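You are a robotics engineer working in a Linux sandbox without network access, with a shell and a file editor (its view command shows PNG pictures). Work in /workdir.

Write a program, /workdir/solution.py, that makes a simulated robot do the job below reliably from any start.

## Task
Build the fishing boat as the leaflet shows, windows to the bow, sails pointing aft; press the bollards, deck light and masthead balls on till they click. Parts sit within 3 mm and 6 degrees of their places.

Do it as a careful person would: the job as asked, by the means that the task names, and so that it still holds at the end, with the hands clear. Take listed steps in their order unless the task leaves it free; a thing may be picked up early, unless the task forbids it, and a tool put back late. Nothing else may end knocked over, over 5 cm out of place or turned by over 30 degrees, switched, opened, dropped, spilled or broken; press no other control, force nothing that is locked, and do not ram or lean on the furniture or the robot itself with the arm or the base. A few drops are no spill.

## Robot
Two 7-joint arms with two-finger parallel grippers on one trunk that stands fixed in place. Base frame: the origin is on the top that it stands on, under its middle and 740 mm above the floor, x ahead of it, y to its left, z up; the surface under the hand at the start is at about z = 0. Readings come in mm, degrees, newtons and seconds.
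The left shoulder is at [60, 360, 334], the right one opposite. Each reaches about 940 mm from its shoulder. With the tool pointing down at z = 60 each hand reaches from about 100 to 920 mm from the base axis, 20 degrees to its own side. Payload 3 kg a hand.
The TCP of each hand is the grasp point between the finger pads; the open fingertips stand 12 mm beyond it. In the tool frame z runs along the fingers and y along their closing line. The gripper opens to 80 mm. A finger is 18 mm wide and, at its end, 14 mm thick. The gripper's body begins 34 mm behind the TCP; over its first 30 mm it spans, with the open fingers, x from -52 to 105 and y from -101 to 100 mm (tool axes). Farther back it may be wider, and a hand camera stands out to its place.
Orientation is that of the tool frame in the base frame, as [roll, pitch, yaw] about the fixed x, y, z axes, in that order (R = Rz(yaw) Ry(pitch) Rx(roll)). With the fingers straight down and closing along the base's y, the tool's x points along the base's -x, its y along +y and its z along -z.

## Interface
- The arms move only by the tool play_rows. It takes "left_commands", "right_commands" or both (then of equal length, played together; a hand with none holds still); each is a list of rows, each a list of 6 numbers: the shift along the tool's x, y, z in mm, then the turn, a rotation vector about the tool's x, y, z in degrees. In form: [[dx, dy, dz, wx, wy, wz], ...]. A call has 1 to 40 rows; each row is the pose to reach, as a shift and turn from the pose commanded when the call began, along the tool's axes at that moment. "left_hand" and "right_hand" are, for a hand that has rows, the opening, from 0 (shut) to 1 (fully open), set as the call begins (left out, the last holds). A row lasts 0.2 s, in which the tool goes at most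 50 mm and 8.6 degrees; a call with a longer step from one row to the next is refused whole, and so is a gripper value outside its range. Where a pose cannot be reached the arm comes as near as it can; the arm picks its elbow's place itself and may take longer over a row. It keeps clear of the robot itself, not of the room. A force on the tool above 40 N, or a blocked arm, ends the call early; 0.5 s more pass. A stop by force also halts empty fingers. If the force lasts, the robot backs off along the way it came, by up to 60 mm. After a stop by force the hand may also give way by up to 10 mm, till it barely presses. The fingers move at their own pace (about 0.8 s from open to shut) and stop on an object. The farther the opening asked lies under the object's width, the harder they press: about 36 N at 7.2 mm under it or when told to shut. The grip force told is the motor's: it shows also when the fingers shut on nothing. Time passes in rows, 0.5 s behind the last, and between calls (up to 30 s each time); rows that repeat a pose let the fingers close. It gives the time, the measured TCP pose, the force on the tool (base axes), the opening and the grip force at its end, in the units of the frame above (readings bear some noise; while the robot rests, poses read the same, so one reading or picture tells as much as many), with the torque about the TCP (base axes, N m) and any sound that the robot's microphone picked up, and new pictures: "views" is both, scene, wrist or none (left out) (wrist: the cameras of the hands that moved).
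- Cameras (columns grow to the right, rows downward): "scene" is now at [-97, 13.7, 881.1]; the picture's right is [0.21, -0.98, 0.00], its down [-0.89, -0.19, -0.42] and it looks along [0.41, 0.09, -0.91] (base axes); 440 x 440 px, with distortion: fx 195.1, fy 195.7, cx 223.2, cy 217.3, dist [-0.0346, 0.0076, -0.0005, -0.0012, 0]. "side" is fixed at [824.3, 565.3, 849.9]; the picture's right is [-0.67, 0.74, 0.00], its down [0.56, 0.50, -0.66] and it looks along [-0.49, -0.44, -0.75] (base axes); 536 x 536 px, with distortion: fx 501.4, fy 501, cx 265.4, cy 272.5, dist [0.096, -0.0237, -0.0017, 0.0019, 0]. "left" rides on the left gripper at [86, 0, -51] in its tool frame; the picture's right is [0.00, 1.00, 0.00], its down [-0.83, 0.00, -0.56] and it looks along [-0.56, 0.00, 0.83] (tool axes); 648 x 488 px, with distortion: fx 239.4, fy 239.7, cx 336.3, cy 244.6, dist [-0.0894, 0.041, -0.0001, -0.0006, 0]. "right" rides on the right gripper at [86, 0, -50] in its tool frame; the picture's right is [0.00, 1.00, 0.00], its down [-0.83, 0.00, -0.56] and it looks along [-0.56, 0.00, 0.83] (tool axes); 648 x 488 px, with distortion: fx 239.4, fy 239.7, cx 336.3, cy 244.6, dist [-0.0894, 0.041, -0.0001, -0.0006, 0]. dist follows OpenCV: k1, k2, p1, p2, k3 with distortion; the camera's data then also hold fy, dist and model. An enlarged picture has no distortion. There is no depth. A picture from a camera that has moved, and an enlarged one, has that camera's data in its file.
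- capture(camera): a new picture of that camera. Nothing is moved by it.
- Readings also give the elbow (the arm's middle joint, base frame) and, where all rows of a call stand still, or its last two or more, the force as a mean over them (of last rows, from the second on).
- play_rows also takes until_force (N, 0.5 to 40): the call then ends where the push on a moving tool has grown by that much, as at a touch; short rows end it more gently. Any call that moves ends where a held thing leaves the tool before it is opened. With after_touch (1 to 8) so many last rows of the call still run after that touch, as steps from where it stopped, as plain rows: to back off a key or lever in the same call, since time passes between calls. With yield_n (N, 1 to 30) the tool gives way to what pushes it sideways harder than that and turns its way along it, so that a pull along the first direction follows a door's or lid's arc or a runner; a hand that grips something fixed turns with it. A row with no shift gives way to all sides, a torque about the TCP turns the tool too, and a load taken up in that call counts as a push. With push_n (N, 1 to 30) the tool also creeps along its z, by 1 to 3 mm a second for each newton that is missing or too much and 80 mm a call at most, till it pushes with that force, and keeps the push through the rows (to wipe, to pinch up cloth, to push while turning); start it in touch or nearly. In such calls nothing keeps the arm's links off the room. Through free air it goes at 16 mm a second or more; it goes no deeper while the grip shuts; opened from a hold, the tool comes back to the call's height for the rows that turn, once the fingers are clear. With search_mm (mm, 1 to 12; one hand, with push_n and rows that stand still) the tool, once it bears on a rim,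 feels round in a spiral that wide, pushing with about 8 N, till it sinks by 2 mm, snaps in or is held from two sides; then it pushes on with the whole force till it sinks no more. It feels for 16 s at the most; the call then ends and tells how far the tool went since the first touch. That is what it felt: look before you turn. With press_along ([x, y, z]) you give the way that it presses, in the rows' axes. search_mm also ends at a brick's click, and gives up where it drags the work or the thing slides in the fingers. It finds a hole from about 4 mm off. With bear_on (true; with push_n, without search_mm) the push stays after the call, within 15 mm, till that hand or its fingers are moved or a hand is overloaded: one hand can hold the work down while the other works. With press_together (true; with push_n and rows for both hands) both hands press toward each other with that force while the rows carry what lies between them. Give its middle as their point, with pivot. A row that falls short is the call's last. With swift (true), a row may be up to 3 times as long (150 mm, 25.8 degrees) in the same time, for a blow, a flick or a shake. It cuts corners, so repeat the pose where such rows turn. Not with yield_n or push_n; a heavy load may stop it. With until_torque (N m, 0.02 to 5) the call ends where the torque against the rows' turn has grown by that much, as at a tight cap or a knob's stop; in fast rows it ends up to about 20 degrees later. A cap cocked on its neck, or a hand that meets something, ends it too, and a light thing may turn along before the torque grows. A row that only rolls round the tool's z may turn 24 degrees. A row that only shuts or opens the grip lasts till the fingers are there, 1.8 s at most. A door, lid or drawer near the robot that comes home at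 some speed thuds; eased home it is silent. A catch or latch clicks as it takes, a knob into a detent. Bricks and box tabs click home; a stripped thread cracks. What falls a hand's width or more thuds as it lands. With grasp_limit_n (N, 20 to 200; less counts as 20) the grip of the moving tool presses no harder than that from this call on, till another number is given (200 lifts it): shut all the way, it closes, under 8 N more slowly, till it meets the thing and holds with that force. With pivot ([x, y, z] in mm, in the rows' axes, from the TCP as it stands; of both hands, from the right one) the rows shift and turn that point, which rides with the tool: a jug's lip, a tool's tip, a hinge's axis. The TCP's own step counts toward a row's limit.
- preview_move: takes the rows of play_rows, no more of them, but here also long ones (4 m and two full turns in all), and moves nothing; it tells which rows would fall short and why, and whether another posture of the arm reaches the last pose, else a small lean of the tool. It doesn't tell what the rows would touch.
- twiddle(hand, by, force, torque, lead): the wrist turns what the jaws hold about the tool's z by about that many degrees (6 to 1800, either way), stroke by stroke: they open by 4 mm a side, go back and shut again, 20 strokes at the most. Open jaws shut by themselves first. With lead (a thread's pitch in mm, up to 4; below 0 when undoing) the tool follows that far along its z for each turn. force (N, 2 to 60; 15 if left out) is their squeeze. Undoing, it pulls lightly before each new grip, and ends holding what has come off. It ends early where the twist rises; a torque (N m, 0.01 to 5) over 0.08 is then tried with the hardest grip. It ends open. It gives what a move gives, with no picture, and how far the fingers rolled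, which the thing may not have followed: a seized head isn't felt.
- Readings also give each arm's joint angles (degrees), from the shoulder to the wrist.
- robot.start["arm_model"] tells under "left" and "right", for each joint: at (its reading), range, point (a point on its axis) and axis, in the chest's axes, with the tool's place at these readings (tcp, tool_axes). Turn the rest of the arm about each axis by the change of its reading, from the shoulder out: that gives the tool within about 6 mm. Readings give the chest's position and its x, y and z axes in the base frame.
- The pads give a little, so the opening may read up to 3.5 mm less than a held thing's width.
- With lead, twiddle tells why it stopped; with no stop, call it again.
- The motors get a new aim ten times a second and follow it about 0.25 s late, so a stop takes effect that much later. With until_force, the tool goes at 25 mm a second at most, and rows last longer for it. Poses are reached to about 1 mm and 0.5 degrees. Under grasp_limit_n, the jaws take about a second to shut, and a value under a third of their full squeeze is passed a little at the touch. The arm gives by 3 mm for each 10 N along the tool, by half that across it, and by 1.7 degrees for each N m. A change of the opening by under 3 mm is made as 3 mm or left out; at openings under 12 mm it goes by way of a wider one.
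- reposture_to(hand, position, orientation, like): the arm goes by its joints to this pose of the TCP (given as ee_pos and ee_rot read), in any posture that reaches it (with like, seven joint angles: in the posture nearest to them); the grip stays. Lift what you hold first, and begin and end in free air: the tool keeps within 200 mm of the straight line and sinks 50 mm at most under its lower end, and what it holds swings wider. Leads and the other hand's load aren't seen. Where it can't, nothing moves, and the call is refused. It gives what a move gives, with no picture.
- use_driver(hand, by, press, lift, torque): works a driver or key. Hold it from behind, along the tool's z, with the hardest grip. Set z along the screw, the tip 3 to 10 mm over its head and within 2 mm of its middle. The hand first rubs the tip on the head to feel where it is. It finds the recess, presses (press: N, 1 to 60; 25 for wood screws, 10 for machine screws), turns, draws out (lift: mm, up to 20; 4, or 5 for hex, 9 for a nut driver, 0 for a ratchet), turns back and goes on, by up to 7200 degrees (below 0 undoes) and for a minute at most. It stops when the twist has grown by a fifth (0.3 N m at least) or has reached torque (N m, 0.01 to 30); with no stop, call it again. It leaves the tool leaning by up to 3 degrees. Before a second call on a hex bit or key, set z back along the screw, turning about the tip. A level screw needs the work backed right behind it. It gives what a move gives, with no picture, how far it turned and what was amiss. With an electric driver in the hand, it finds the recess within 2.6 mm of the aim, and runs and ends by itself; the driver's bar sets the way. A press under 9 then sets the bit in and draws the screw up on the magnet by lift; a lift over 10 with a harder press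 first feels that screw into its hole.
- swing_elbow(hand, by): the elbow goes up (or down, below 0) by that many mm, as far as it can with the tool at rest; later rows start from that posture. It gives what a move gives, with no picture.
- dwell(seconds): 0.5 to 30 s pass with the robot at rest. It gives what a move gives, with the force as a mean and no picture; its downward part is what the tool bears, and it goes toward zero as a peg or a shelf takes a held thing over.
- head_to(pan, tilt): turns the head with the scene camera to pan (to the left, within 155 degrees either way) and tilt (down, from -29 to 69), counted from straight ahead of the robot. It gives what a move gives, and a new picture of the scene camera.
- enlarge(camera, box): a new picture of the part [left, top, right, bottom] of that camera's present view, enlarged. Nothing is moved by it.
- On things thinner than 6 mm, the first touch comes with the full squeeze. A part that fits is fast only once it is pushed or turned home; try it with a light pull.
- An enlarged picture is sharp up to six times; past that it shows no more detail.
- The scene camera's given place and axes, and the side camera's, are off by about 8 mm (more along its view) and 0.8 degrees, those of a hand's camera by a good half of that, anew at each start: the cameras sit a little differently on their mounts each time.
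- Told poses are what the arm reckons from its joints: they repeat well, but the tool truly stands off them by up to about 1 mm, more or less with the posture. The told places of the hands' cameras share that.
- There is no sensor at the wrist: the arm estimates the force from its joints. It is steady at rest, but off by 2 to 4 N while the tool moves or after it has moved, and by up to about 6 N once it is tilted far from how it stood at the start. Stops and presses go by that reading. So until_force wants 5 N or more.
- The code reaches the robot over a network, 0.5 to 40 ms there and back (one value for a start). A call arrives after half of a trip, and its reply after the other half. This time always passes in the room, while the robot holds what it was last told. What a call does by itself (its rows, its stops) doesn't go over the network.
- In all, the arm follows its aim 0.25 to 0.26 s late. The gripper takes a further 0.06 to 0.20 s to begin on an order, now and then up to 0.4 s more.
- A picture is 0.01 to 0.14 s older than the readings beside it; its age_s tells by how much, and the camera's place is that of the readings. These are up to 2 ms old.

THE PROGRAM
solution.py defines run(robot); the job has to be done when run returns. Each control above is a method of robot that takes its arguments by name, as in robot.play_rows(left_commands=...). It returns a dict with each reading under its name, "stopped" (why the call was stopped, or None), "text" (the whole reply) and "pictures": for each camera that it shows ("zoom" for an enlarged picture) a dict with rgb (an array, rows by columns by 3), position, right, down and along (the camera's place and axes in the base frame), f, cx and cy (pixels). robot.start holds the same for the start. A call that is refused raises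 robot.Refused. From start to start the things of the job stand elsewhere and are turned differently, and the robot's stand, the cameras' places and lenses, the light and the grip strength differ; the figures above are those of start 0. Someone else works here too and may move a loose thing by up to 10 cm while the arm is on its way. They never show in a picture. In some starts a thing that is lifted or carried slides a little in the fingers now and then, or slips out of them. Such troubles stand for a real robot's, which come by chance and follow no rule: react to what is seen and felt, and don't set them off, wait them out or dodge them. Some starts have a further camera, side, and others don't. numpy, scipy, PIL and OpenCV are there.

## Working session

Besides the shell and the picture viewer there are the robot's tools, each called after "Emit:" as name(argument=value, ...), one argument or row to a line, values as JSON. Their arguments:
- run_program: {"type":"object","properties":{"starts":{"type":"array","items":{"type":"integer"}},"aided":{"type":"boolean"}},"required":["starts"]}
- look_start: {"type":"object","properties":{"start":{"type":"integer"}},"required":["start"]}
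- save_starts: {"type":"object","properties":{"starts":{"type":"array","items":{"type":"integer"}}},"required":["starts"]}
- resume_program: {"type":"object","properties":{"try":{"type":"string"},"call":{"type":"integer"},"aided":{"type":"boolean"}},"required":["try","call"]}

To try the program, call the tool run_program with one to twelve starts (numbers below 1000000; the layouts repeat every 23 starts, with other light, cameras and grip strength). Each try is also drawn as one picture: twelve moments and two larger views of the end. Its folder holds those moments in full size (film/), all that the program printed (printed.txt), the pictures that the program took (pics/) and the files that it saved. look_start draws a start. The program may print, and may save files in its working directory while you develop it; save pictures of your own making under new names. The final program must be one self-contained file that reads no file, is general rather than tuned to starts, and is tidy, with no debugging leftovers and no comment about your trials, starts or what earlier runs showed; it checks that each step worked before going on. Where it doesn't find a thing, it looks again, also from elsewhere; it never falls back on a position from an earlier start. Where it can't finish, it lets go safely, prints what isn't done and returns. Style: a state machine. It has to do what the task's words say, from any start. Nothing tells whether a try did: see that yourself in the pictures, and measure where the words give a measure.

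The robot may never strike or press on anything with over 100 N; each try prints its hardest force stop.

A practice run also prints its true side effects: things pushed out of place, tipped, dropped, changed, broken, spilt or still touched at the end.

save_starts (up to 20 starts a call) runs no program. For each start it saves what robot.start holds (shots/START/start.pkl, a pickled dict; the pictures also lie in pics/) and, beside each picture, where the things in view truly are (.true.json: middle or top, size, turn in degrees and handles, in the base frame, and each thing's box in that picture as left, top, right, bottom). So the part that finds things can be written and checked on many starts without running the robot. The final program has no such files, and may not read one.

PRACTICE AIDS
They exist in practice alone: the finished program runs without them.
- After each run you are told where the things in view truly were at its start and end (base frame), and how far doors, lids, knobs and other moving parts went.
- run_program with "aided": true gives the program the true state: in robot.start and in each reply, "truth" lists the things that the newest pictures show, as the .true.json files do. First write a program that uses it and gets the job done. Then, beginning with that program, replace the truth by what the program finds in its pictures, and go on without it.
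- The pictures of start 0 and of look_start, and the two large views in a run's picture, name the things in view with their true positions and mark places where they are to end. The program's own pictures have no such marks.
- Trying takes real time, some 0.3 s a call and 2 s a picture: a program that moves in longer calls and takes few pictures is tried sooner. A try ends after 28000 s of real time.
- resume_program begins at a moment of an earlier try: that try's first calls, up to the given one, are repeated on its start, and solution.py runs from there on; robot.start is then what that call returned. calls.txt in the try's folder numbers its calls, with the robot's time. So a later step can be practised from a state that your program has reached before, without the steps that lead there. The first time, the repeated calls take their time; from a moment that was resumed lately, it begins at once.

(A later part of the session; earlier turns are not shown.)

```bash
cd /workdir && cat src/g_plan.py
```

```text
# ---------------------------------------------------------------- choosing hand, grip and postures

APPROACH = 75.0         # a hand comes straight down on a part from this high, and goes up again
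HOVER = 25.0            # a held part waits this high over its peg
HAND_ROOM = 8.0         # what a hand likes to have round it among things
LEEWAY = 2.5            # how much of its margin it gives up where there is no other way
PICK_PLAY, RELEASE_PLAY = 12.0, 7.0     # how much wider than the part the fingers open
PAD_MIDDLE = frame([0, 0, 4])
TILTS = (0, 15, -15, 28, -28, 40, -40, 50, -50, 62, -62, 75, 90)
ROUGH_LEAN = 0.35       # in a cramped place, a tilted hand comes down aslant
# A way to take a part: the tool's pose in the base frame, in the part's axes, and there once the fingers have shut.
PICK = np.dtype([("cost", float), ("tool", float, (4, 4)), ("stance", float, (4, 4)), ("grip", float, (4, 4)),
                 ("width", float), ("opening", float), ("lean", float), ("sound", bool)])


@dataclass
class Reach:
    """A tool pose that an arm can take, with the posture from which it comes straight down to it."""

    arm: Arm
    cost: float
    index: int
    pose: np.ndarray
    posture: np.ndarray


@dataclass
class Targets:
    """Poses in which a part may be let go, with their costs and the heights of the ways down to them."""

    poses: np.ndarray
    costs: np.ndarray
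    heights: np.ndarray
    aside: bool = False     # they are on the table, not on the boat

    def raised(self, by):
        return Targets(raised(self.poses, by), self.costs, self.heights, self.aside)


@dataclass
class Transfer:
    """How to take a part from where it is to a target."""

    part: Thing
    targets: Targets
    cost: float
    hold: np.void           # a PICK
    pick: Reach
    place: Reach
    idle: np.ndarray        # the other arm's posture meanwhile


def likenesses(kind):
    """The turns that leave a part looking the same."""
    return np.array([frame(yaw=yaw) for yaw in np.arange(0, 360, kind.period or 15)])


def aligned(kind, pose, like):
    """The pose, turned about its own z as near to `like` as leaves the part looking the same."""
    turn = inverse(pose) @ like
    yaw = math.degrees(math.atan2(turn[1, 0] - turn[0, 1], turn[0, 0] + turn[1, 1]))
    return pose @ frame(yaw=kind.period * round(yaw / kind.period) if kind.period else yaw)



def slant(poses):
    """How far from straight down the fingers point."""
    return np.degrees(np.arccos(np.clip(-poses[..., 2, 2], -1, 1)))


def awkwardness(arm, q):
    tight = np.maximum(25 - np.minimum(q - arm.low, arm.high - q), 0)
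    return (np.sum(tight ** 2, -1) / 200 + np.maximum(60 - q[..., 3], 0) / 6
            + np.abs(q[..., 2]) / 45 + np.abs(q[..., 4]) / 70 + 3 * (np.abs(q[..., 4]) > 90))


def pad_overlaps(grips, reach, heights):
    """Along how many mm of a side's height the pads bear within `reach` of its middle; the grips are in its axes."""
    overlaps = []
    for inwards in (-3, 0, 3) if reach else (0,):
        along = np.clip(grips[:, 0, 3:] + inwards, -reach, reach)
        points = np.stack(np.broadcast_arrays(along, 0, np.arange(*heights, 0.5)), -1) - grips[:, None, :3, 3]
        x, _, z = np.moveaxis(points @ grips[:, :3, :3], -1, 0)
        overlaps.append(0.5 * np.sum((np.abs(x) < 8) & (z > -4.5) & (z < 10.5), 1))
    return np.max(overlaps, 0)


def level_sides(part):
    """The sides across which the fingers can close level: (the part's like pose, side, the tool's yaw)."""
    found = {}
    for turn, side, flip in itertools.product(likenesses(part.kind), part.kind.sides, (0, 180)):
        x, y, z = (part.pose @ turn @ side[0])[:3, 1]
        yaw = math.degrees(math.atan2(-x, y)) + flip
        if abs(z) < 0.15:
            found.setdefault(round(yaw / 5) % 72, (part.pose @ turn, side, yaw))
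    return list(found.values())


def picks(kind, like, side, yaw, options, rough=False):
    """The picks by one side of a part, raised where the hand would meet what the part rests on.

    options: rows of (tilt, height, offset, roll, skew, shift). With the last three, the fingers push the part into
    line as they shut. A rough pick may pinch a round part a little off its middle.
    """
    axes, width, length, heights = side
    tilt, height, offset, roll, skew, shift = options.T
    none = np.zeros(len(options))
    aims = nudges(np.c_[carry(like @ axes, np.c_[offset, none, height]), none, none, none + yaw])
    leaning = frame(rotation=FINGERS_DOWN) @ nudges(np.outer(tilt, np.eye(6)[4])) @ inverse(PAD_MIDDLE)
    askew = nudges(np.outer(skew, np.eye(6)[5])) @ nudges(np.c_[none, shift, none, roll, none, none])
    opening = width + PICK_PLAY + 2 * np.abs(shift) + np.hypot(roll, skew) * (0.15 + width / 200)
    found = np.zeros(len(options), PICK)
    found["width"], found["opening"] = width, np.minimum(opening, 80)
    bottoms = hand_centres(aims @ askew @ leaning, found["opening"])[..., 2] - HAND["radius"] - HAND["room"]
    aims = raised(aims, np.maximum(carry(like, kind.shape.corners)[:, 2].min() + 0.6 - bottoms.min(1), 0))
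    found["tool"] = aims @ askew @ leaning
    found["stance"], found["grip"] = inverse(like) @ found["tool"], inverse(like) @ aims @ leaning
    higher_pad = raised(aims, (width / 2 + np.abs(shift)) * np.abs(np.radians(roll))) @ leaning
    overlap, pinch = (pad_overlaps(inverse(like @ axes) @ higher_pad, max(length / 2 - 2, reach), heights)
                      for reach in (0, 0.15 * width * rough))
    flaw = np.maximum(4.5 - np.maximum(overlap, pinch), 0) + np.maximum(opening - 84, 0)
    found["sound"], found["lean"] = flaw == 0, ROUGH_LEAN * rough
    unusual = 0.3 * (axes[1, 1] < 1) if length else 5 * np.sqrt(1 - axes[1, 1])
    found["cost"] = (np.abs(tilt) / 7 + np.abs(height - np.clip(kind.holds[0], *heights)) / 7 + unusual
                     + np.abs(offset) / (3 + length / 6) + np.maximum(9 - overlap, 0) / 1.5 + 10 * flaw
                     + np.hypot(roll, skew) / 6 + np.abs(shift) / 6)
    return found


def crowding(room, enough=HAND_ROOM):
    """What a lack of room costs."""
    return 0.4 * (enough - room) + 4 * np.maximum(-room, 0)


class Planner:
    """Finds reaches and transfers that keep clear of the world."""

    def __init__(self, world):
        self.world = world

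    def rests(self, arm):
        """Postures with the hand drawn up out of the way, the best first."""
        q = np.array([(turn, lean, 0, 105, 0, 75 - lean, -45) for turn in (0, -40, 25, -80, 50)
                      for lean in (-45, -25, -5)], float)
        bulk = arm.bulk[arm.bulk["link"] > 1]
        return q[self.world.room(arm.centres(q, bulk), bulk) > TRAVEL_ROOM - 1]

    def idles(self, arm):
        """A few such postures for the other arm."""
        return self.rests(self.world.other(arm))[::3]

    def parking(self, arm, idle):
        """What it costs to bring the other arm into the posture `idle`."""
        return np.abs(idle - self.world.postures[self.world.other(arm)]).max() / 100

    def hand_room(self, poses, heights, openings, skip=(), enough=HAND_ROOM, lean=0.0):
        """The least room that a hand has as it comes down to each tool pose; it may end right over something."""
        heights, openings = (np.broadcast_to(value, len(poses)) for value in (heights, openings))
        room = np.full(len(poses), enough)
        for share in np.linspace(0, 1, 1 + math.ceil(heights.max(initial=0) / 15)):
            alive = np.flatnonzero(room > -LEEWAY)
            centres = hand_centres(raised(poses[alive], share * heights[alive], lean), openings[alive])
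            found = self.world.room(centres, HAND, skip, enough)
            room[alive] = np.where((found < 0) | (share > 0) | (heights[alive] == 0), np.minimum(room[alive], found), enough)
        return room

    def hand_costs(self, poses, heights, openings, skip=(), enough=HAND_ROOM):
        """For each tool pose, what the hand's lack of room costs; infinite if it can't come down to it."""
        room = self.hand_room(poses, heights, openings, skip, enough)
        return np.where(room >= 0, crowding(room, enough), np.inf)

    def reach(self, arm, poses, costs, heights, skip=(), idle=None, near=None, limit=np.inf, lean=0.0):
        """The cheapest of the tool poses to which the arm can come straight down from those heights."""
        heights = np.broadcast_to(heights, len(poses))
        usable = np.flatnonzero(costs < limit)
        index, q = arm.postures(poses[usable])
        index = usable[index]
        near = self.world.postures[arm] if near is None else near
        cost = costs[index] + awkwardness(arm, q) + np.abs(q - near).max(1) / 120
        order = np.flatnonzero((cost < limit) & (arm.slack(q) > 5))
        order = order[np.argsort(cost[order])]
        order = np.r_[order[:24], order[24::1 + len(order) // 600]]
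        for some in np.split(order, range(24, len(order), 150)) if len(order) else ():
            at, room = q[some], self.world.arm_room(arm, q[some], arm.bulk, skip, idle)
            for share in np.linspace(0, 1, 1 + math.ceil(heights.max() / 30))[1:]:
                some, at, room = some[room > -LEEWAY], at[room > -LEEWAY], room[room > -LEEWAY]
                if len(some):
                    ahead = arm.follow(at, raised(poses[index[some]], share * heights[index[some]], lean))
                    smooth = (np.abs(ahead - at).max(1) < 16) & (arm.slack(ahead) > 4)
                    at = np.where(smooth[:, None], ahead, at)
                    room = np.minimum(room, np.where(smooth, self.world.arm_room(arm, at, arm.bulk, skip, idle), -99))
            total = np.where((room > -LEEWAY) & self.world.untried(arm, at, 20),
                             cost[some] + 0.4 * crowding(room, TRAVEL_ROOM), np.inf)
            if np.isfinite(total).any():
                best = total.argmin()
                return Reach(arm, total[best], index[some[best]], poses[index[some[best]]], at[best])
        return None

    def viewpoint(self, arm, point, distance, slants=(10, 25, 40), skip=(), side=None, idle=None):
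        """A reach from which the hand's camera has the point in free view; `side` is the way to look from."""
        sight = CAMERA_MOUNT[:3, 3] + distance * CAMERA_MOUNT[:3, :3] @ unit([0, -0.1, 1])
        options = grid(np.array(slants, float), np.arange(0.0, 360, 20))
        poses = np.array([tool_pose(point, yaw, 28 - angle) @ frame(-sight) for angle, yaw in options])
        eyes = (poses @ CAMERA_MOUNT)[:, :3, 3]
        costs = np.abs(options[:, 0] - slants[0]) / 15 + 2.5 * self.hand_costs(poses, 0, 80, enough=TRAVEL_ROOM)
        if side is not None:
            costs += 4 * (1 - unit((eyes - point)[:, :2]) @ unit(side))
        screens = self.world.screens(skip)
        costs += [10 * screened(eye, np.array([point], float), screens, 6)[0] for eye in eyes]
        return self.reach(arm, poses, costs, 0, idle=idle)

    def prod(self, arm, part, idle):
        """A reach that puts the shut fingertips on top of a part."""
        top = carry(part.pose, part.shape.high * UP) + 3 * UP
        options = grid([0.0, 10.0, -10.0], np.arange(0.0, 360, 15))
        poses = np.array([tool_pose(top, yaw, tilt) @ frame([0, 0, -FINGERTIP]) for tilt, yaw in options])
        costs = np.abs(options[:, 0]) / 4 + self.hand_costs(poses, APPROACH, 0, [part])
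        return self.reach(arm, poses, costs, APPROACH, [part], idle)

    def seats(self, step):
        """The targets on the boat for a step. A sail that has fallen may first go on its mast turned."""
        turns_ = likenesses(step.kind)
        detours = np.zeros(len(turns_))
        if step.kind.swivels and self.world.parts[step].parent is None:
            turns_, detours = [frame(yaw=yaw) for yaw in (0, 50, -50, 100, -100, 150, -150)], [0, *[15] * 6]
        early = np.repeat(np.array(step.early, float), len(turns_))
        poses = np.tile(self.world.hull.pose @ frame(step.seat) @ turns_, (len(step.early), 1, 1))
        return Targets(raised(poses, early), early / 12 + np.tile(detours, len(step.early)),
                       np.maximum(step.slide + HOVER - early, 50))

    def free_spots(self, part, bare):
        """The targets on the table, out of the bare points, that leave the most room to take the part again."""
        world = self.world
        bare = bare[world.on_table(bare, 90) & (bare[:, 0] > 120)]
        away = np.linalg.norm(bare[:, :2] - part.pose[:2, 3], axis=1)
        low = world.clearance(bare + 10 * UP, part.shape.radius + 50, [part]) - part.shape.radius
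        worth = low + 0.5 * world.clearance(bare + 100 * UP, 150, [part]) - away / 30
        for arm in world.arms:
            worth -= np.maximum(np.abs(np.linalg.norm((bare - arm.shoulder)[:, :2], axis=1) - 500) - 200, 0) / 8
        worth[(low < 12) | (away < 30)] = -np.inf
        rests = [rest @ turn for rest, _ in part.kind.rests if lean_of(rest) < 135
                 for turn in (np.eye(4), frame(yaw=180))[:1 + (lean_of(rest) > 45 and part.kind.period < 360)]]
        poses, costs, most = [], [], worth.max(initial=-np.inf)
        while np.isfinite(worth).any() and len(costs) < 5 * 12 * len(rests):
            spot = bare[worth.argmax()]
            for rest, yaw in itertools.product(rests, range(0, 360, 30)):
                poses.append(frame(spot, yaw) @ rest)
                costs.append((most - worth.max()) / 5 + lean_of(rest) / 8)
            worth[np.linalg.norm(bare - spot, axis=1) < 110] = -np.inf
        return Targets(np.reshape(poses, (-1, 4, 4)), np.array(costs), np.full(len(costs), APPROACH), aside=True)

    def placing(self, arm, part, hold, targets, idle=None, near=None, limit=np.inf):
        """The best reach that puts the held part on one of the targets."""
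        poses = targets.poses @ hold["grip"]
        costs = np.where((slant(poses) > 95) | (np.abs(poses[:, 2, 1]) > 0.3), np.inf, targets.costs)
        some = costs < limit
        costs[some] += self.hand_costs(poses[some], targets.heights[some], hold["width"] + RELEASE_PLAY, [part])
        some = costs < limit
        costs[some] += np.where(self.hand_room(poses[some], 0, hold["width"], [part]) < -0.5, np.inf, 0)
        return self.reach(arm, poses, costs, targets.heights, [part], idle, near, limit)

    def lift(self, part):
        """How far a part has to be lifted to come free."""
        fitted = [step for step, own in self.world.parts.items() if own is part and part.parent is self.world.hull]
        return max([APPROACH, *(step.slide + HOVER for step in fitted)])

    def square_picks(self, part):
        """The picks that hold a part squarely, in groups of one grip."""
        found = np.concatenate([
            picks(part.kind, like, side, yaw, grid(TILTS, part.kind.holds, span(0.3 * side[2] - 4, 8), [0], [0], [0]))
            for like, side, yaw in level_sides(part)] or [np.zeros(0, PICK)])
        found = found[found["sound"]]
        found["cost"] += self.hand_costs(found["tool"], self.lift(part), found["opening"])
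        found = found[np.isfinite(found["cost"])]
        grips = np.unique(found["grip"].round(1) + 0.0, axis=0, return_inverse=True)[1].ravel()
        return [found[grips == k] for k in np.unique(grips)]

    def rough_picks(self, part):
        """Picks that are good enough to set a part aside, in groups; they are bred from random ones."""
        random, found = np.random.default_rng(0), [np.zeros(0, PICK)]
        sides = level_sides(part)
        for like, side, yaw in sides:
            length, (low, high) = side[2:]
            bounds = np.array([(-36, low - 5, -length / 2 - 9, -16, -42, -28), (66, high + 8, length / 2 + 9, 16, 42, 28)])
            parents = max(12, 200 // len(sides))
            options = random.uniform(*bounds, (30 * parents, 6))
            options[:, 3:] *= random.random((len(options), 3)) < 0.5
            for scatter in 0.08 * 0.8 ** np.arange(7):
                tried = picks(part.kind, like, side, yaw, options, rough=True)
                room = self.hand_room(tried["tool"], APPROACH, tried["opening"], lean=ROUGH_LEAN)
                tried["cost"] += crowding(room)
                found.append(tried[tried["sound"] & (room > -LEEWAY)])
                options = np.repeat(options[np.argsort(tried["cost"])[:parents]], 10, 0)
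                change = random.normal(0, scatter, options.shape) * (random.random(options.shape) < 0.5)
                options = np.clip(options + change * np.ptp(bounds, axis=0), *bounds)
        found = np.concatenate(found)
        found = found[np.argsort(found["cost"])]
        found = found[np.sort(np.unique(np.round(7 * found["tool"][:, :3, :3]) + 0.0, axis=0, return_index=True)[1])]
        return [found[k:k + 30] for k in range(0, len(found), 30)]

    def transfer(self, part, targets, groups=None):
        """The cheapest way to bring the part to one of the targets, or None."""
        best = None
        groups = sorted(self.square_picks(part) if groups is None else groups, key=lambda group: group["cost"].min())
        rests = {arm: self.idles(arm) for arm in self.world.arms}
        for choice, group, arm in itertools.product(range(4), groups, self.world.arms):
            if choice >= len(rests[arm]) or (choice and best and best.cost < 16):
                continue
            idle = rests[arm][choice]
            base = 2 * choice + self.parking(arm, idle)
            spare = (best.cost if best else np.inf) - base
            if spare < group["cost"].min() + 2:
                continue
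            pick = self.reach(arm, group["tool"], group["cost"], self.lift(part), [part], idle, limit=spare - 1,
                              lean=group["lean"][0])
            if pick:
                hold = group[pick.index].copy()
                place = self.placing(arm, part, hold, targets, idle, pick.posture, spare - pick.cost)
                if place and pick.cost + place.cost < spare:
                    best = Transfer(part, targets, base + pick.cost + place.cost, hold, pick, place, idle)
        return best

    def ahead(self, todo, step):
        """The world as it will be when that step's turn has come."""
        hull = self.world.hull
        return self.world.supposing({self.world.parts[earlier]: (hull.pose @ frame(earlier.seat), hull)
                                     for earlier in todo[:todo.index(step)]})

    def staging(self, todo, step, bare):
        """A transfer that sets a step's part down where it can be taken to its seat when its turn comes."""
        part = self.world.parts[step]
        groups, targets = self.rough_picks(part), self.free_spots(part, bare)
        for _ in range(8):
            transfer = self.transfer(part, targets, groups)
            if transfer is None:
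                return None
            rest = targets.poses[transfer.place.index]
            with self.ahead(todo, step), self.world.supposing({part: (rest, None)}):
                if self.transfer(part, self.seats(step)):
                    return transfer
            near = np.linalg.norm(targets.poses[:, :3, 3] - rest[:3, 3], axis=1) < 60
            alike = np.abs(targets.poses[:, :3, :3] - rest[:3, :3])[..., 2 * (not part.kind.period)].max(1) < 0.7
            targets.costs[near] += np.where(alike[near], np.inf, 2)
        return None

    def boxed_in(self, todo, step, bare):
        """Whether a step's part will be out of the hands' reach, or much harder to take, when its turn comes."""
        part = self.world.parts[step]

        def cost_aside():
            transfer = self.transfer(part, self.free_spots(part, bare), self.rough_picks(part))
            return transfer.cost if transfer else np.inf

        with self.ahead(todo, step):
            if self.transfer(part, self.seats(step)):
                return False
            later = cost_aside()
        return later == np.inf or cost_aside() < later - 3
```

```bash
cd /workdir && bash dev/seg.sh 30_10 243 304 "==|transfer|identify|find_again|measure_grip|BLOCKED|triang|grip|rows1 " | cut -c1-230 | head -60
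```

```text
[246] l rows1 [0. 0 0. 0 0. 0.] left_hand=0.72 -> [425.9, -244.4, 107.2] F [-1.2, -2.3, 2.1] w 58.2 0.1
[248] find_again: (424.90 -244.04 -0.00 | yaw 72.2 lean 0)
[248] == take wheelhouse t=280
[250] triangulate: 2 (424.59 -244.09 -0.23 | yaw 72.2 lean 0) [-0.8, -0.42, 67.49]
[252] triangulate: 3 (424.43 -244.76 -0.56 | yaw 72.0 lean 0) [-0.78, 0.02, 32.2]
[253] l rows1 [0. 0 0. 0 0. 0.] left_hand=0 -> [424.8, -244.1, 31.7] F [0.2, -3.7, 0.7] w 45.8 31.5
[254] == carry wheelhouse t=289
[255] BLOCKED a part slipped out of the left hand
[255] == recover wheelhouse t=290
[255] == search wheelhouse t=290
[259] identify: [ 451. -260.6 12. ] r35
[260] identify: [ 87.9 -272.7 12. ] r5 STRANGER
[260] == search wheelhouse t=292
[260] == plan wheelhouse t=292
[260] transfer: left cost 3.6 (pick 2.1 place 1.5) w46/58 grip [ 0 0 32.] tilt 0 slant 0/0 q [58. 48. 0 80. 0 52. 75.] -> [ 67. 1. -5. 140. 0 39. -28.] z 120 idle 0
[260] == approach wheelhouse t=292
[262] l rows1 [0. 0 0. 0 0. 0.] left_hand=0.72 -> [448.5, -258.1, 107.0] F [-2.4, -1.5, 0.9] w 58.0 0
[264] find_again: (447.27 -259.06 -0.00 | yaw 17.2 lean 0)
[264] == take wheelhouse t=298
[266] triangulate: 2 (447.87 -258.96 -0.61 | yaw 17.2 lean 0) [-0.52, 0.62, 68.08]
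[268] triangulate: 3 (447.74 -259.05 -0.48 | yaw 17.2 lean 0) [-0.11, -0.84, 31.6]
[269] l rows1 [0. 0 0. 0 0. 0.] left_hand=0 -> [447.4, -258.3, 31.1] F [-0.4, -1.1, -0.4] w 45.8 32.0
[270] == carry wheelhouse t=307
[273] measure_grip: [0.1, -0.1, 0, -0.1, -0.5, 0.2] share 0.71 0.73 part (285.52 -66.29 162.03 | yaw -89.6 lean 0.5)
[273] == sight wheelhouse t=310
[275] == aim wheelhouse t=310
[277] measure_grip: [0.2, 0, 0.2, 0, 0.6, 0.1] share 0.77 0.72 part (284.58 -67.08 138.54 | yaw -90 lean 0.5)
[277] == set_on wheelhouse t=312
[279] == let_go wheelhouse t=317
[280] l rows1 [0. 0 0. 0 0. 0.] left_hand=0.66 -> [285.1, -66.9, 120.2] F [1.1, -1.4, -1.4] w 52.7 0.1
[281] == check wheelhouse t=320
[282] == plan cabin roof t=320
[282] transfer: NONE
[282] transfer: ASIDE cabin roof left cost 18.2 (pick 16.2 place 2.0) w46/67 grip [ 0 17.3 15.1][0, 1, 0, 8, 0, 22] tilt 19 slant 19/19 q [ 35. 37. 45. 128. -69. 16. 36.] -> [
[282] transfer: right cost 7.3 (pick 5.5 place 1.5) w58/70 grip [ 0 0. 13.6] tilt 0 slant 0/0 q [-10. -2. -1. 169. 0 13. -41.] -> [ 56. -15. -3. 161. -2. 34. -37.] z 134 idle 
[282] == approach cabin roof t=320
[286] l rows1 [0. 0 0. 0 0. 0.] left_hand=0.83 -> [89.1, -206.6, 89.6] F [-0.1, 0.2, 0.7] w 66.7 0.2
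[288] find_again: (89.30 -232.89 0.00 | yaw 13.9 lean 0)
[288] == take cabin roof t=329
[290] triangulate: 2 (89.18 -232.77 0.10 | yaw 13.9 lean 0) [-2.53, 6.78, 53.51]
[292] triangulate: 3 (89.21 -232.32 0.39 | yaw 13.9 lean 0) [-8.31, 5.72, 19.59]
[293] l rows1 [0. 0 0. 0 0. 0.] left_hand=0 -> [86.3, -215.5, 16.2] F [2.5, 2.9, 1.9] w 45.3 32.1
[294] == carry cabin roof t=336
[299] measure_grip: [7.0, 0.1, -3.4, 0.5, 16.6, -0.1] share 0.08 0.64 part (380.21 -421.48 67.09 | yaw 29.7 lean 16.5)
[299] == plan cabin roof t=342
[299] == carry cabin roof t=342
[299] BLOCKED no way to put the part down
[299] == recover cabin roof t=342
[299] == search cabin roof t=342
[299] == plan cabin roof t=342
[299] == carry cabin roof t=342
[299] BLOCKED no way to put the part down
[299] == recover cabin roof t=342
[299] == search cabin roof t=342
[299] == plan cabin roof t=342
[299] == carry cabin roof t=342
[299] BLOCKED no way to put the part down
[299] == recover cabin roof t=342
[299] == search cabin roof t=342
[299] == plan cabin roof t=342
```

```bash
cd /workdir && cat dev/tt.py; python3 dev/tt.py 30_10 "cabin roof"; python3 dev/tt.py 30_13 "cabin roof" "mast collar" mast
```

```text
# tt.py RUN word... : changes of the true poses over the run
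exec(open('/workdir/dev/ev.py').read())
for run in runs(A[0]):
    last={}
    for c in calls_of(run):
        if isinstance(c[3],dict) and c[3].get('truth'):
            for t in c[3]['truth']:
                if any(w in t['name'] for w in A[1:]):
                    key=(tuple(t['centre']),t.get('yaw'),t.get('tilt'))
                    k=(t['name'],tuple(t['size']))
                    if last.get(t['name'])!=key and t['centre'][2]<150 and (t['centre'][2]>100 or 'hull' in t['name'] or 'boat' in t['name']): _print(run,c[0],t['name'],*key)
                    last[t['name']]=key
30_13 316 mast (285.0, -112.0, 133.0) -76.0 0
30_13 317 mast (285.0, -112.0, 132.0) -76.0 0
30_13 318 mast (285.0, -111.0, 132.0) -76.0 0
30_13 319 mast (285.0, -111.0, 132.0) -76.0 0
30_13 320 mast (285.0, -111.0, 132.0) -76.0 0
30_13 321 mast (285.0, -111.0, 132.0) -76.0 0
30_13 322 mast (285.0, -111.0, 132.0) -76.0 0
30_13 323 mast (285.0, -111.0, 132.0) -76.0 0
30_13 324 mast (285.0, -111.0, 132.0) -76.0 0
30_13 325 mast (285.0, -111.0, 132.0) -76.0 0
30_13 326 mast (285.0, -111.0, 132.0) -76.0 0
30_13 327 mast (285.0, -111.0, 132.0) -76.0 0
30_13 328 mast (285.0, -111.0, 132.0) -76.0 0
30_13 329 mast (285.0, -111.0, 132.0) -76.0 0
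30_13 330 mast (285.0, -111.0, 132.0) -76.0 0
30_13 331 mast (285.0, -111.0, 132.0) -76.0 0
30_13 332 mast (285.0, -111.0, 132.0) -76.0 0
30_13 333 mast (285.0, -111.0, 132.0) -76.0 0
30_13 333 mast (485.0, 422.0, 130.0) -101.0 0
30_13 334 mast (285.0, -111.0, 132.0) -76.0 0
30_13 335 mast (285.0, -111.0, 132.0) -76.0 0
30_13 336 mast (285.0, -111.0, 132.0) -76.0 0
30_13 337 mast (285.0, -111.0, 132.0) -76.0 0
30_13 338 mast (285.0, -111.0, 132.0) -76.0 0
30_13 339 mast (285.0, -111.0, 132.0) -76.0 0
30_13 340 mast (285.0, -111.0, 132.0) -76.0 0
30_13 341 mast (285.0, -111.0, 132.0) -76.0 0
30_13 342 mast (285.0, -111.0, 132.0) -76.0 0
30_13 343 mast (285.0, -111.0, 132.0) -76.0 0
30_13 344 mast (285.0, -111.0, 132.0) -76.0 0
30_13 345 mast (285.0, -111.0, 132.0) -76.0 0
30_13 346 mast (285.0, -111.0, 132.0) -76.0 0
30_13 347 mast (285.0, -111.0, 132.0) -76.0 0
30_13 348 mast (285.0, -111.0, 132.0) -76.0 0
30_13 349 mast (285.0, -111.0, 132.0) -76.0 0
30_13 350 mast (285.0, -111.0, 132.0) -76.0 0
30_13 351 mast (285.0, -111.0, 132.0) -76.0 0
30_13 352 mast (285.0, -111.0, 132.0) -76.0 0
30_13 353 mast (285.0, -111.0, 132.0) -76.0 0
30_13 354 mast (285.0, -111.0, 132.0) -76.0 0
30_13 355 mast (285.0, -111.0, 132.0) -76.0 0
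30_13 356 mast (285.0, -111.0, 132.0) -76.0 0
30_13 357 mast (285.0, -111.0, 132.0) -76.0 0
30_13 358 mast (285.0, -111.0, 132.0) -76.0 0
30_13 359 mast (285.0, -111.0, 132.0) -76.0 0
30_13 360 mast (285.0, -111.0, 132.0) -76.0 0
30_13 361 mast (285.0, -111.0, 132.0) -76.0 0
30_13 362 mast (285.0, -111.0, 132.0) -76.0 0
30_13 363 mast (285.0, -111.0, 132.0) -76.0 0
30_13 364 mast (285.0, -111.0, 132.0) -76.0 0
30_13 365 mast (285.0, -111.0, 132.0) -76.0 0
30_13 366 mast (285.0, -111.0, 132.0) -76.0 0
30_13 367 mast (285.0, -111.0, 132.0) -76.0 0
30_13 368 mast (285.0, -111.0, 132.0) -76.0 0
30_13 369 mast (285.0, -111.0, 132.0) -76.0 0
30_13 370 mast (285.0, -112.0, 132.0) -76.0 0
30_13 371 mast (285.0, -112.0, 132.0) -76.0 0
30_13 371 mast (285.0, 126.0, 134.0) 164.0 0
30_13 372 mast (285.0, -112.0, 132.0) -76.0 0
30_13 372 mast (285.0, 127.0, 132.0) 164.0 0
30_13 373 mast (285.0, -112.0, 132.0) -76.0 0
30_13 373 mast (285.0, 126.0, 132.0) 164.0 0
30_13 374 mast (285.0, -112.0, 132.0) -76.0 0
30_13 374 mast (285.0, 126.0, 132.0) 164.0 0
30_13 375 mast (285.0, -112.0, 132.0) -76.0 0
30_13 375 mast (285.0, 126.0, 132.0) 164.0 0
30_13 376 mast (285.0, -112.0, 132.0) -76.0 0
30_13 376 mast (285.0, 126.0, 132.0) 164.0 0
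30_13 377 mast (285.0, -112.0, 132.0) -76.0 0
30_13 377 mast (285.0, 126.0, 132.0) 164.0 0
30_13 378 mast (285.0, -112.0, 132.0) -76.0 0
30_13 378 mast (285.0, 126.0, 132.0) 164.0 0
30_13 379 mast (285.0, -112.0, 132.0) -76.0 0
30_13 379 mast (285.0, 126.0, 132.0) 164.0 0
30_13 380 mast (285.0, -112.0, 132.0) -76.0 0
30_13 380 mast (285.0, 126.0, 132.0) 164.0 0
30_13 381 mast (285.0, -112.0, 132.0) -76.0 0
30_13 381 mast (285.0, 126.0, 132.0) 164.0 0
30_13 382 mast (285.0, -112.0, 132.0) -76.0 0
30_13 382 mast (285.0, 126.0, 132.0) 164.0 0
30_13 383 mast (285.0, -112.0, 132.0) -76.0 0
30_13 383 mast (285.0, 126.0, 132.0) 164.0 0
30_13 384 mast (285.0, -112.0, 132.0) -76.0 0
30_13 384 mast (285.0, 126.0, 132.0) 164.0 0
30_13 385 mast (285.0, -112.0, 132.0) -76.0 0
30_13 385 mast (285.0, 126.0, 132.0) 164.0 0
30_13 386 mast (285.0, -112.0, 132.0) -76.0 0
30_13 386 mast (285.0, 126.0, 132.0) 164.0 0
30_13 387 mast (285.0, -112.0, 132.0) -76.0 0
30_13 387 mast (285.0, 126.0, 132.0) 164.0 0
30_13 388 mast (285.0, -112.0, 132.0) -76.0 0
30_13 388 mast (285.0, 126.0, 132.0) 164.0 0
30_13 389 mast (285.0, -112.0, 132.0) -76.0 0
30_13 389 mast (285.0, 126.0, 132.0) 164.0 0
30_13 390 mast (285.0, -112.0, 132.0) -76.0 0
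30_13 390 mast (285.0, 126.0, 132.0) 164.0 0
30_13 391 mast (285.0, -112.0, 132.0) -76.0 0
30_13 391 mast (285.0, 126.0, 132.0) 164.0 0
30_13 392 mast (285.0, -112.0, 132.0) -76.0 0
30_13 392 mast (285.0, 126.0, 132.0) 164.0 0
30_13 393 mast (285.0, -112.0, 132.0) -76.0 0
30_13 393 mast (285.0, 126.0, 132.0) 164.0 0
30_13 394 mast (285.0, -112.0, 132.0) -76.0 0
30_13 394 mast (285.0, 126.0, 132.0) 164.0 0
30_13 395 mast (285.0, -112.0, 132.0) -76.0 0
30_13 395 mast (285.0, 126.0, 132.0) 164.0 0
30_13 396 mast (285.0, -112.0, 132.0) -76.0 0
30_13 396 mast (285.0, 126.0, 132.0) 164.0 0
30_13 397 mast (285.0, -112.0, 132.0) -76.0 0
30_13 397 mast (285.0, 126.0, 132.0) 164.0 0
30_13 398 mast (285.0, -112.0, 132.0) -76.0 0
30_13 398 mast (285.0, 126.0, 132.0) 164.0 0
30_13 399 mast (285.0, -112.0, 132.0) -76.0 0
30_13 399 mast (285.0, 126.0, 132.0) 164.0 0
30_13 400 mast (285.0, -112.0, 132.0) -76.0 0
30_13 400 mast (285.0, 126.0, 132.0) 164.0 0
30_13 401 mast (285.0, -112.0, 132.0) -76.0 0
30_13 401 mast (285.0, 126.0, 132.0) 164.0 0
30_13 402 mast (285.0, -112.0, 132.0) -76.0 0
30_13 402 mast (285.0, 126.0, 132.0) 164.0 0
30_13 403 mast (285.0, -112.0, 132.0) -76.0 0
30_13 403 mast (285.0, 126.0, 132.0) 164.0 0
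30_13 404 mast (285.0, -112.0, 132.0) -76.0 0
30_13 404 mast (285.0, 126.0, 132.0) 164.0 0
30_13 405 mast (285.0, -112.0, 132.0) -76.0 0
30_13 405 mast (285.0, 126.0, 132.0) 164.0 0
30_13 406 mast (285.0, -112.0, 132.0) -76.0 0
30_13 406 mast (285.0, 126.0, 132.0) 164.0 0
30_13 407 mast (285.0, -112.0, 132.0) -76.0 0
30_13 407 mast (285.0, 126.0, 132.0) 164.0 0
30_13 408 mast (285.0, -112.0, 132.0) -76.0 0
30_13 408 mast (285.0, 126.0, 132.0) 164.0 0
30_13 409 mast (285.0, -112.0, 132.0) -76.0 0
30_13 409 mast (285.0, 126.0, 132.0) 164.0 0
30_13 410 mast (285.0, -112.0, 132.0) -76.0 0
30_13 410 mast (285.0, 126.0, 132.0) 164.0 0
30_13 411 mast (285.0, -112.0, 132.0) -76.0 0
30_13 411 mast (285.0, 126.0, 132.0) 164.0 0
30_13 412 mast (285.0, -112.0, 132.0) -76.0 0
30_13 412 mast (285.0, 126.0, 132.0) 164.0 0
30_13 413 mast (285.0, -112.0, 132.0) -76.0 0
30_13 413 mast (285.0, 126.0, 132.0) 164.0 0
30_13 414 mast (285.0, -112.0, 132.0) -76.0 0
30_13 414 mast (285.0, 126.0, 132.0) 164.0 0
30_13 415 mast (285.0, -112.0, 132.0) -76.0 0
30_13 415 mast (285.0, 126.0, 132.0) 164.0 0
30_13 416 mast (285.0, -112.0, 132.0) -76.0 0
30_13 416 mast (285.0, 126.0, 132.0) 164.0 0
30_13 417 mast (285.0, -112.0, 132.0) -76.0 0
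30_13 417 mast (285.0, 126.0, 132.0) 164.0 0
30_13 418 mast (285.0, -112.0, 132.0) -76.0 0
30_13 418 mast (285.0, 126.0, 132.0) 164.0 0
30_13 419 mast (285.0, -112.0, 132.0) -76.0 0
30_13 419 mast (285.0, 126.0, 132.0) 164.0 0
30_13 420 mast (285.0, -112.0, 132.0) -76.0 0
30_13 420 mast (285.0, 126.0, 132.0) 164.0 0
30_13 421 mast (285.0, -112.0, 132.0) -76.0 0
30_13 421 mast (285.0, 126.0, 132.0) 164.0 0
30_13 422 mast (285.0, -112.0, 132.0) -76.0 0
30_13 422 mast (285.0, 126.0, 132.0) 164.0 0
30_13 423 mast (285.0, -112.0, 132.0) -76.0 0
30_13 423 mast (285.0, 126.0, 132.0) 164.0 0
30_13 424 mast (285.0, -112.0, 132.0) -76.0 0
30_13 424 mast (285.0, 126.0, 132.0) 164.0 0
30_13 425 mast (285.0, -112.0, 132.0) -76.0 0
30_13 425 mast (285.0, 126.0, 132.0) 164.0 0
30_13 426 mast (285.0, -112.0, 132.0) -76.0 0
30_13 426 mast (285.0, 126.0, 132.0) 164.0 0
30_13 427 mast (285.0, -112.0, 132.0) -76.0 0
30_13 427 mast (285.0, 126.0, 132.0) 164.0 0
30_13 428 mast (285.0, -112.0, 132.0) -76.0 0
30_13 428 mast (285.0, 126.0, 132.0) 164.0 0
30_13 429 mast (285.0, -112.0, 132.0) -76.0 0
30_13 429 mast (285.0, 126.0, 132.0) 164.0 0
30_13 430 mast (285.0, -112.0, 132.0) -76.0 0
30_13 430 mast (285.0, 126.0, 132.0) 164.0 0
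30_13 431 mast (285.0, -112.0, 132.0) -76.0 0
30_13 431 mast (285.0, 126.0, 132.0) 164.0 0
30_13 432 mast (285.0, -112.0, 132.0) -76.0 0
30_13 432 mast (285.0, 126.0, 132.0) 164.0 0
30_13 433 mast (285.0, -112.0, 132.0) -76.0 0
30_13 433 mast (285.0, 126.0, 132.0) 164.0 0
30_13 434 mast (285.0, -112.0, 132.0) -76.0 0
30_13 434 mast (285.0, 126.0, 132.0) 164.0 0
30_13 435 mast (285.0, -112.0, 132.0) -76.0 0
30_13 435 mast (285.0, 126.0, 132.0) 164.0 0
30_13 436 mast (285.0, -112.0, 132.0) -76.0 0
30_13 436 mast (285.0, 126.0, 132.0) 164.0 0
30_13 437 mast (285.0, -112.0, 132.0) -76.0 0
30_13 437 mast (285.0, 126.0, 132.0) 164.0 0
30_13 438 mast (285.0, -112.0, 132.0) -76.0 0
30_13 438 mast (285.0, 126.0, 132.0) 164.0 0
30_13 439 mast (285.0, -112.0, 132.0) -76.0 0
30_13 439 mast (285.0, 126.0, 132.0) 164.0 0
30_13 440 mast (285.0, -112.0, 132.0) -76.0 0
30_13 440 mast (285.0, 126.0, 132.0) 164.0 0
30_13 441 mast (285.0, -112.0, 132.0) -76.0 0
30_13 441 mast (285.0, 126.0, 132.0) 164.0 0
30_13 442 mast (285.0, -112.0, 132.0) -76.0 0
30_13 442 mast (285.0, 126.0, 132.0) 164.0 0
30_13 443 mast (285.0, -112.0, 132.0) -76.0 0
30_13 443 mast (285.0, 126.0, 132.0) 164.0 0
30_13 444 mast (285.0, -112.0, 132.0) -76.0 0
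30_13 444 mast (285.0, 126.0, 132.0) 164.0 0
30_13 445 mast (285.0, -112.0, 132.0) -76.0 0
30_13 445 mast (285.0, 126.0, 132.0) 164.0 0
30_13 446 mast (285.0, -112.0, 132.0) -76.0 0
30_13 446 mast (285.0, 126.0, 132.0) 164.0 0
30_13 447 mast (285.0, -112.0, 132.0) -76.0 0
30_13 447 mast (285.0, 126.0, 132.0) 164.0 0
30_13 448 mast (285.0, -112.0, 132.0) -76.0 0
30_13 448 mast (285.0, 126.0, 132.0) 164.0 0
30_13 449 mast (285.0, -112.0, 132.0) -76.0 0
30_13 449 mast (285.0, 126.0, 132.0) 164.0 0
30_13 450 mast (285.0, -112.0, 132.0) -76.0 0
30_13 450 mast (285.0, 126.0, 132.0) 164.0 0
30_13 451 mast (285.0, -112.0, 132.0) -76.0 0
30_13 451 mast (285.0, 126.0, 132.0) 164.0 0
30_13 452 mast (285.0, -112.0, 132.0) -76.0 0
30_13 452 mast (285.0, 126.0, 132.0) 164.0 0
30_13 453 mast (285.0, -112.0, 132.0) -76.0 0
30_13 453 mast (285.0, 126.0, 132.0) 164.0 0
30_13 454 mast (285.0, -112.0, 132.0) -76.0 0
30_13 454 mast (285.0, 126.0, 132.0) 164.0 0
30_13 455 mast (285.0, -112.0, 132.0) -76.0 0
30_13 455 mast (285.0, 126.0, 132.0) 164.0 0
30_13 456 mast (285.0, -112.0, 132.0) -76.0 0
30_13 456 mast (285.0, 126.0, 132.0) 164.0 0
30_13 457 mast (285.0, -112.0, 132.0) -76.0 0
30_13 457 mast (285.0, 126.0, 132.0) 164.0 0
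30_13 458 mast (285.0, -112.0, 132.0) -76.0 0
30_13 458 mast (285.0, 126.0, 132.0) 164.0 0
30_13 459 mast (285.0, -112.0, 132.0) -76.0 0
30_13 459 mast (285.0, 126.0, 132.0) 164.0 0
30_13 460 mast (285.0, -112.0, 132.0) -76.0 0
30_13 460 mast (285.0, 126.0, 132.0) 164.0 0
30_13 461 mast (285.0, -112.0, 132.0) -76.0 0
30_13 461 mast (285.0, 126.0, 132.0) 164.0 0
30_13 462 mast (285.0, -112.0, 132.0) -76.0 0
30_13 462 mast (285.0, 126.0, 132.0) 164.0 0
30_13 463 mast (285.0, -112.0, 132.0) -76.0 0
30_13 463 mast (285.0, 126.0, 132.0) 164.0 0
30_13 464 mast (285.0, -112.0, 132.0) -76.0 0
30_13 464 mast (285.0, 126.0, 132.0) 164.0 0
30_13 465 mast (285.0, -112.0, 132.0) -76.0 0
30_13 465 mast (285.0, 126.0, 132.0) 164.0 0
30_13 466 mast (285.0, -112.0, 132.0) -76.0 0
30_13 466 mast (285.0, 126.0, 132.0) 164.0 0
30_13 467 mast (285.0, -112.0, 132.0) -76.0 0
30_13 467 mast (285.0, 126.0, 132.0) 164.0 0
30_13 468 mast (285.0, -112.0, 132.0) -76.0 0
30_13 468 mast (285.0, 126.0, 132.0) 164.0 0
30_13 469 mast (285.0, -112.0, 132.0) -76.0 0
30_13 469 mast (285.0, 126.0, 132.0) 164.0 0
30_13 470 mast (285.0, -112.0, 132.0) -76.0 0
30_13 470 mast (285.0, 126.0, 132.0) 164.0 0
30_13 471 mast (285.0, -112.0, 132.0) -76.0 0
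30_13 471 mast (285.0, 126.0, 132.0) 164.0 0
30_13 472 mast (285.0, -112.0, 132.0) -76.0 0
30_13 472 mast (285.0, 126.0, 132.0) 164.0 0
30_13 473 mast (285.0, -112.0, 132.0) -76.0 0
30_13 473 mast (285.0, 126.0, 132.0) 164.0 0
30_13 474 mast (285.0, -112.0, 132.0) -76.0 0
30_13 474 mast (285.0, 126.0, 132.0) 164.0 0
30_13 475 mast (285.0, -112.0, 132.0) -76.0 0
30_13 475 mast (285.0, 126.0, 132.0) 164.0 0
30_13 476 mast (285.0, -112.0, 132.0) -76.0 0
30_13 476 mast (285.0, 126.0, 132.0) 164.0 0
30_13 477 mast (285.0, -112.0, 132.0) -76.0 0
30_13 477 mast (285.0, 126.0, 132.0) 164.0 0
30_13 478 mast (285.0, -112.0, 132.0) -76.0 0
30_13 478 mast (285.0, 126.0, 132.0) 164.0 0
30_13 479 mast (285.0, -112.0, 132.0) -76.0 0
30_13 479 mast (285.0, 126.0, 132.0) 164.0 0
30_13 480 mast (285.0, -112.0, 132.0) -76.0 0
30_13 480 mast (285.0, 126.0, 132.0) 164.0 0
30_13 481 mast (285.0, -112.0, 132.0) -76.0 0
30_13 481 mast (285.0, 126.0, 132.0) 164.0 0
30_13 482 mast (285.0, -112.0, 132.0) -76.0 0
30_13 482 mast (285.0, 126.0, 132.0) 164.0 0
30_13 483 mast (285.0, -112.0, 132.0) -76.0 0
30_13 483 mast (285.0, 126.0, 132.0) 164.0 0
30_13 484 mast (285.0, -112.0, 132.0) -76.0 0
30_13 484 mast (285.0, 126.0, 132.0) 164.0 0
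30_13 485 mast (285.0, -112.0, 132.0) -76.0 0
30_13 485 mast (285.0, 126.0, 132.0) 164.0 0
30_13 486 mast (285.0, -112.0, 132.0) -76.0 0
30_13 486 mast (285.0, 126.0, 132.0) 164.0 0
30_13 487 mast (285.0, -112.0, 132.0) -76.0 0
30_13 487 mast (285.0, 126.0, 132.0) 164.0 0
30_13 488 mast (285.0, -112.0, 132.0) -76.0 0
30_13 488 mast (285.0, 126.0, 132.0) 164.0 0
```

```bash
cd /workdir && cat > dev/tt.py <<'E'
# tt.py RUN from to "name"... : changes of the true poses over the run (exact names), at most 14 lines
exec(open('/workdir/dev/ev.py').read())
for run in runs(A[0]):
    seen=[]; out=[]
    for c in calls_of(run):
        if int(A[1])<=c[0]<=int(A[2]) and isinstance(c[3],dict) and c[3].get('truth'):
            for t in c[3]['truth']:
                if t['name'] in A[3:]:
                    key=np.r_[t['centre'],(t.get('tilt') or 0)/2]
                    if not any(n==t['name'] and np.abs(k-key).max()<3 for n,k in seen[-6:]):
                        seen.append((t['name'],key)); out.append(f"{c[0]} {t['name'][:8]} {np.int_(t['centre']).tolist()} y{t.get('yaw'):.0f} t{t.get('tilt')}")
    _print(run,' | '.join(out[-14:]))
E
python3 dev/tt.py 30_10 280 304 "cabin roof"; python3 dev/tt.py 30_13 280 500 "cabin roof" "mast collar"; bash dev/seg.sh 30_13 283 297 "==|transfer|identify|find_again|measure_grip|BLOCKED|triang|grip|rows1 " | cut -c1-150; bash dev/seg.sh 30_13 374 500 "transfer|identify|BLOCKED|measure_g|== give" | cut -c1-130 | tail -32
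```

```text
30_10 280 cabin ro [90, -233, 8] y14 t0 | 293 cabin ro [82, -240, 8] y-10 t1 | 294 cabin ro [84, -231, 72] y-9 t19 | 295 cabin ro [230, -229, 94] y0 t24 | 296 cabin ro [495, -370, 200] y37 t16 | 297 cabin ro [521, -399, 245] y41 t13 | 298 cabin ro [383, -425, 69] y30 t25 | 300 cabin ro [384, -427, 8] y30 t1
30_13 280 cabin ro [479, -190, 14] y90 t0 | 280 mast col [166, 128, 8] y-72 t0 | 281 cabin ro [479, -190, 8] y90 t0 | 388 mast col [180, 102, 10] y-151 t90 | 425 mast col [176, 99, 10] y-130 t90 | 426 mast col [171, 100, 85] y-130 t90 | 427 mast col [367, 372, 10] y9 t90 | 452 mast col [365, 369, 85] y0 t94 | 453 mast col [402, 320, 202] y19 t87 | 454 cabin ro [479, -192, 8] y91 t0 | 454 mast col [459, 139, 86] y-121 t90 | 456 mast col [459, 139, 17] y-122 t90 | 457 mast col [460, 140, 10] y-122 t90
[283] == plan cabin roof t=362
[283] transfer: right cost 4.3 (pick 3.9 place 0.4) w58/70 grip [ 0 0. 13.6] tilt 0 slant 0/0 q [ 23. 13. -1. 146. 1. 21. -69.] -> [ 58. -2. 3. 145. 0
[283] == approach cabin roof t=362
[285] r rows1 [0. 0 0. 0 0. 0.] right_hand=0.88 -> [479.9, -189.9, 88.6] F [0.4, -1.5, -0.5] w 70.2 0
[287] find_again: (479.73 -190.25 0.00 | yaw 90.2 lean 0)
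[287] == take cabin roof t=366
[289] triangulate: 2 (479.78 -190.59 0.59 | yaw 90.2 lean 0) [0.38, -0.49, 48.25]
[291] triangulate: 3 (479.78 -190.53 0.45 | yaw 90.2 lean 0) [0.3, 0.13, 14.03]
[292] r rows1 [0. 0 0. 0 0. 0.] right_hand=0 -> [479.5, -190.2, 14.0] F [1.4, -1.0, -0.3] w 57.6 28.3
[293] BLOCKED a part slipped out of the right hand
[293] == recover cabin roof t=374
[293] == search cabin roof t=374
[296] identify: [ 479.3 -192.2 12. ] r37
[296] == search cabin roof t=376
[296] == plan cabin roof t=376
[296] transfer: NONE
[296] transfer: NONE
[296] BLOCKED no way to bring the cabin roof to its place
[296] == recover fore mast t=376
[296] == search fore mast t=376
[296] == plan fore mast t=376
[296] transfer: right cost 4.1 (pick 1.7 place 2.4) w10/22 grip [ 0 0 116.] tilt 0 slant 0/0 q [ 59. 44. -1. 72. 1. 64. -141.] -> [ 47. -29. 1. 164. 0
[296] == approach fore mast t=376
[404] transfer: NONE
[404] transfer: ASIDE mast collar right cost 21.3 (pick 8.9 place 12.4) w19/37 grip [-8.4 0 11.3][0, -1, 0, -9, 2, -21] tilt 88 sl
[404] transfer: right cost 7.0 (pick 0.7 place 6.4) w19/31 grip [-4. 0 10.] tilt 90 slant 0/90 q [ 45. 26. 0 123. 0 31. -165.] -> 
[408] transfer: NONE
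[408] transfer: ASIDE mast collar right cost 24.0 (pick 11.6 place 12.4) w19/37 grip [-7. 0 5.7][0, -1, 0, -9, 1, -23] tilt 104 sl
[408] transfer: left cost 8.3 (pick 1.2 place 5.5) w19/31 grip [-4. 0 10.] tilt 90 slant 0/90 q [64. 53. 3. 74. -3. 53. 67.] -> [ 
[412] transfer: NONE
[412] transfer: ASIDE mast collar right cost 21.4 (pick 9.0 place 12.4) w19/37 grip [-8.6 0 10.2][0, -1, 0, -8, 2, -23] tilt 91 sl
[412] transfer: right cost 7.0 (pick 0.6 place 6.4) w19/31 grip [-4. 0 10.] tilt 90 slant 0/90 q [ 45. 26. 0 123. 0 31. -165.] -> 
[416] transfer: NONE
[416] transfer: ASIDE mast collar right cost 23.3 (pick 10.7 place 12.6) w19/44 grip [-8.7 0 9.7][-2, -4, 0, -11, 1, -21] tilt 101
[416] transfer: right cost 7.3 (pick 1.8 place 5.5) w19/31 grip [-4. 0 10.] tilt 90 slant 0/90 q [ 48. 25. -3. 124. 2. 31. -17.] -
[427] BLOCKED a part slipped out of the right hand
[431] identify: [-65.7 27.6 12. ] r19 STRANGER
[432] identify: [365.7 370.7 12. ] r14
[432] transfer: NONE
[432] transfer: ASIDE mast collar right cost 27.9 (pick 15.8 place 12.1) w16/34 grip [-6.6 -6. 7.9][0, 2, 0, -1, 0, 13] tilt 90 sl
[432] transfer: left cost 8.7 (pick 1.7 place 5.8) w19/31 grip [-4. 0 10.] tilt 90 slant 0/90 q [ 56. 14. -24. 146. 16. 22. -13.] 
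[438] transfer: NONE
[438] transfer: ASIDE mast collar right cost 26.5 (pick 14.4 place 12.1) w16/31 grip [-6.9 4. 7.9][0, 0, 0, 2, 0, 12] tilt 90 slan
[438] transfer: right cost 7.3 (pick 1.6 place 5.6) w19/31 grip [-4. 0 10.] tilt 90 slant 0/90 q [ 21. 41. 33. 105. -31. 43. -80.]
[442] transfer: NONE
[442] transfer: ASIDE mast collar right cost 25.6 (pick 13.5 place 12.1) w16/31 grip [-6.8 -6. 7.9][0, 0, 0, 3, 0, 12] tilt 90 sla
[442] transfer: left cost 8.5 (pick 1.7 place 5.8) w19/31 grip [-4. 0 10.] tilt 90 slant 0/90 q [ 56. 14. -24. 146. 16. 22. -13.] 
[455] measure_grip: [0, -0.1, -0.1, 0, 0, 0] share 0.44 0.44 part (466.93 135.91 85.05 | yaw -123.4 lean 90)
[459] transfer: right cost 8.3 (pick 2.6 place 5.6) w19/31 grip [-4. 0 10.] tilt 90 slant 0/90 q [ 22. 41. 32. 105. -31. 43. 101.]
[463] transfer: right cost 8.3 (pick 2.7 place 5.6) w19/31 grip [-4. 0 10.] tilt 90 slant 0/90 q [ 23. 40. 30. 106. -28. 42. -79.]
[467] transfer: left cost 8.5 (pick 1.8 place 5.8) w19/31 grip [-4. 0 10.] tilt 90 slant 0/90 q [ 60. 15. -28. 145. 19. 22. -15.] 
[474] transfer: left cost 7.0 (pick 4.5 place 2.5) w19/31 grip [-5.8 0 11.9] tilt 62 slant 28/62 q [ 29. 23. 1. 124. -1. 61. -1.] 
[478] transfer: left cost 7.1 (pick 1.4 place 5.8) w19/31 grip [-4. 0 10.] tilt 90 slant 0/90 q [ 61. 15. -28. 146. 19. 22. -15.] 
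[482] transfer: left cost 7.0 (pick 4.5 place 2.5) w19/31 grip [-5.8 0 11.9] tilt 62 slant 28/62 q [ 29. 23. 1. 124. -1. 61. -1.] 
[486] == give_up mast collar t=686
```

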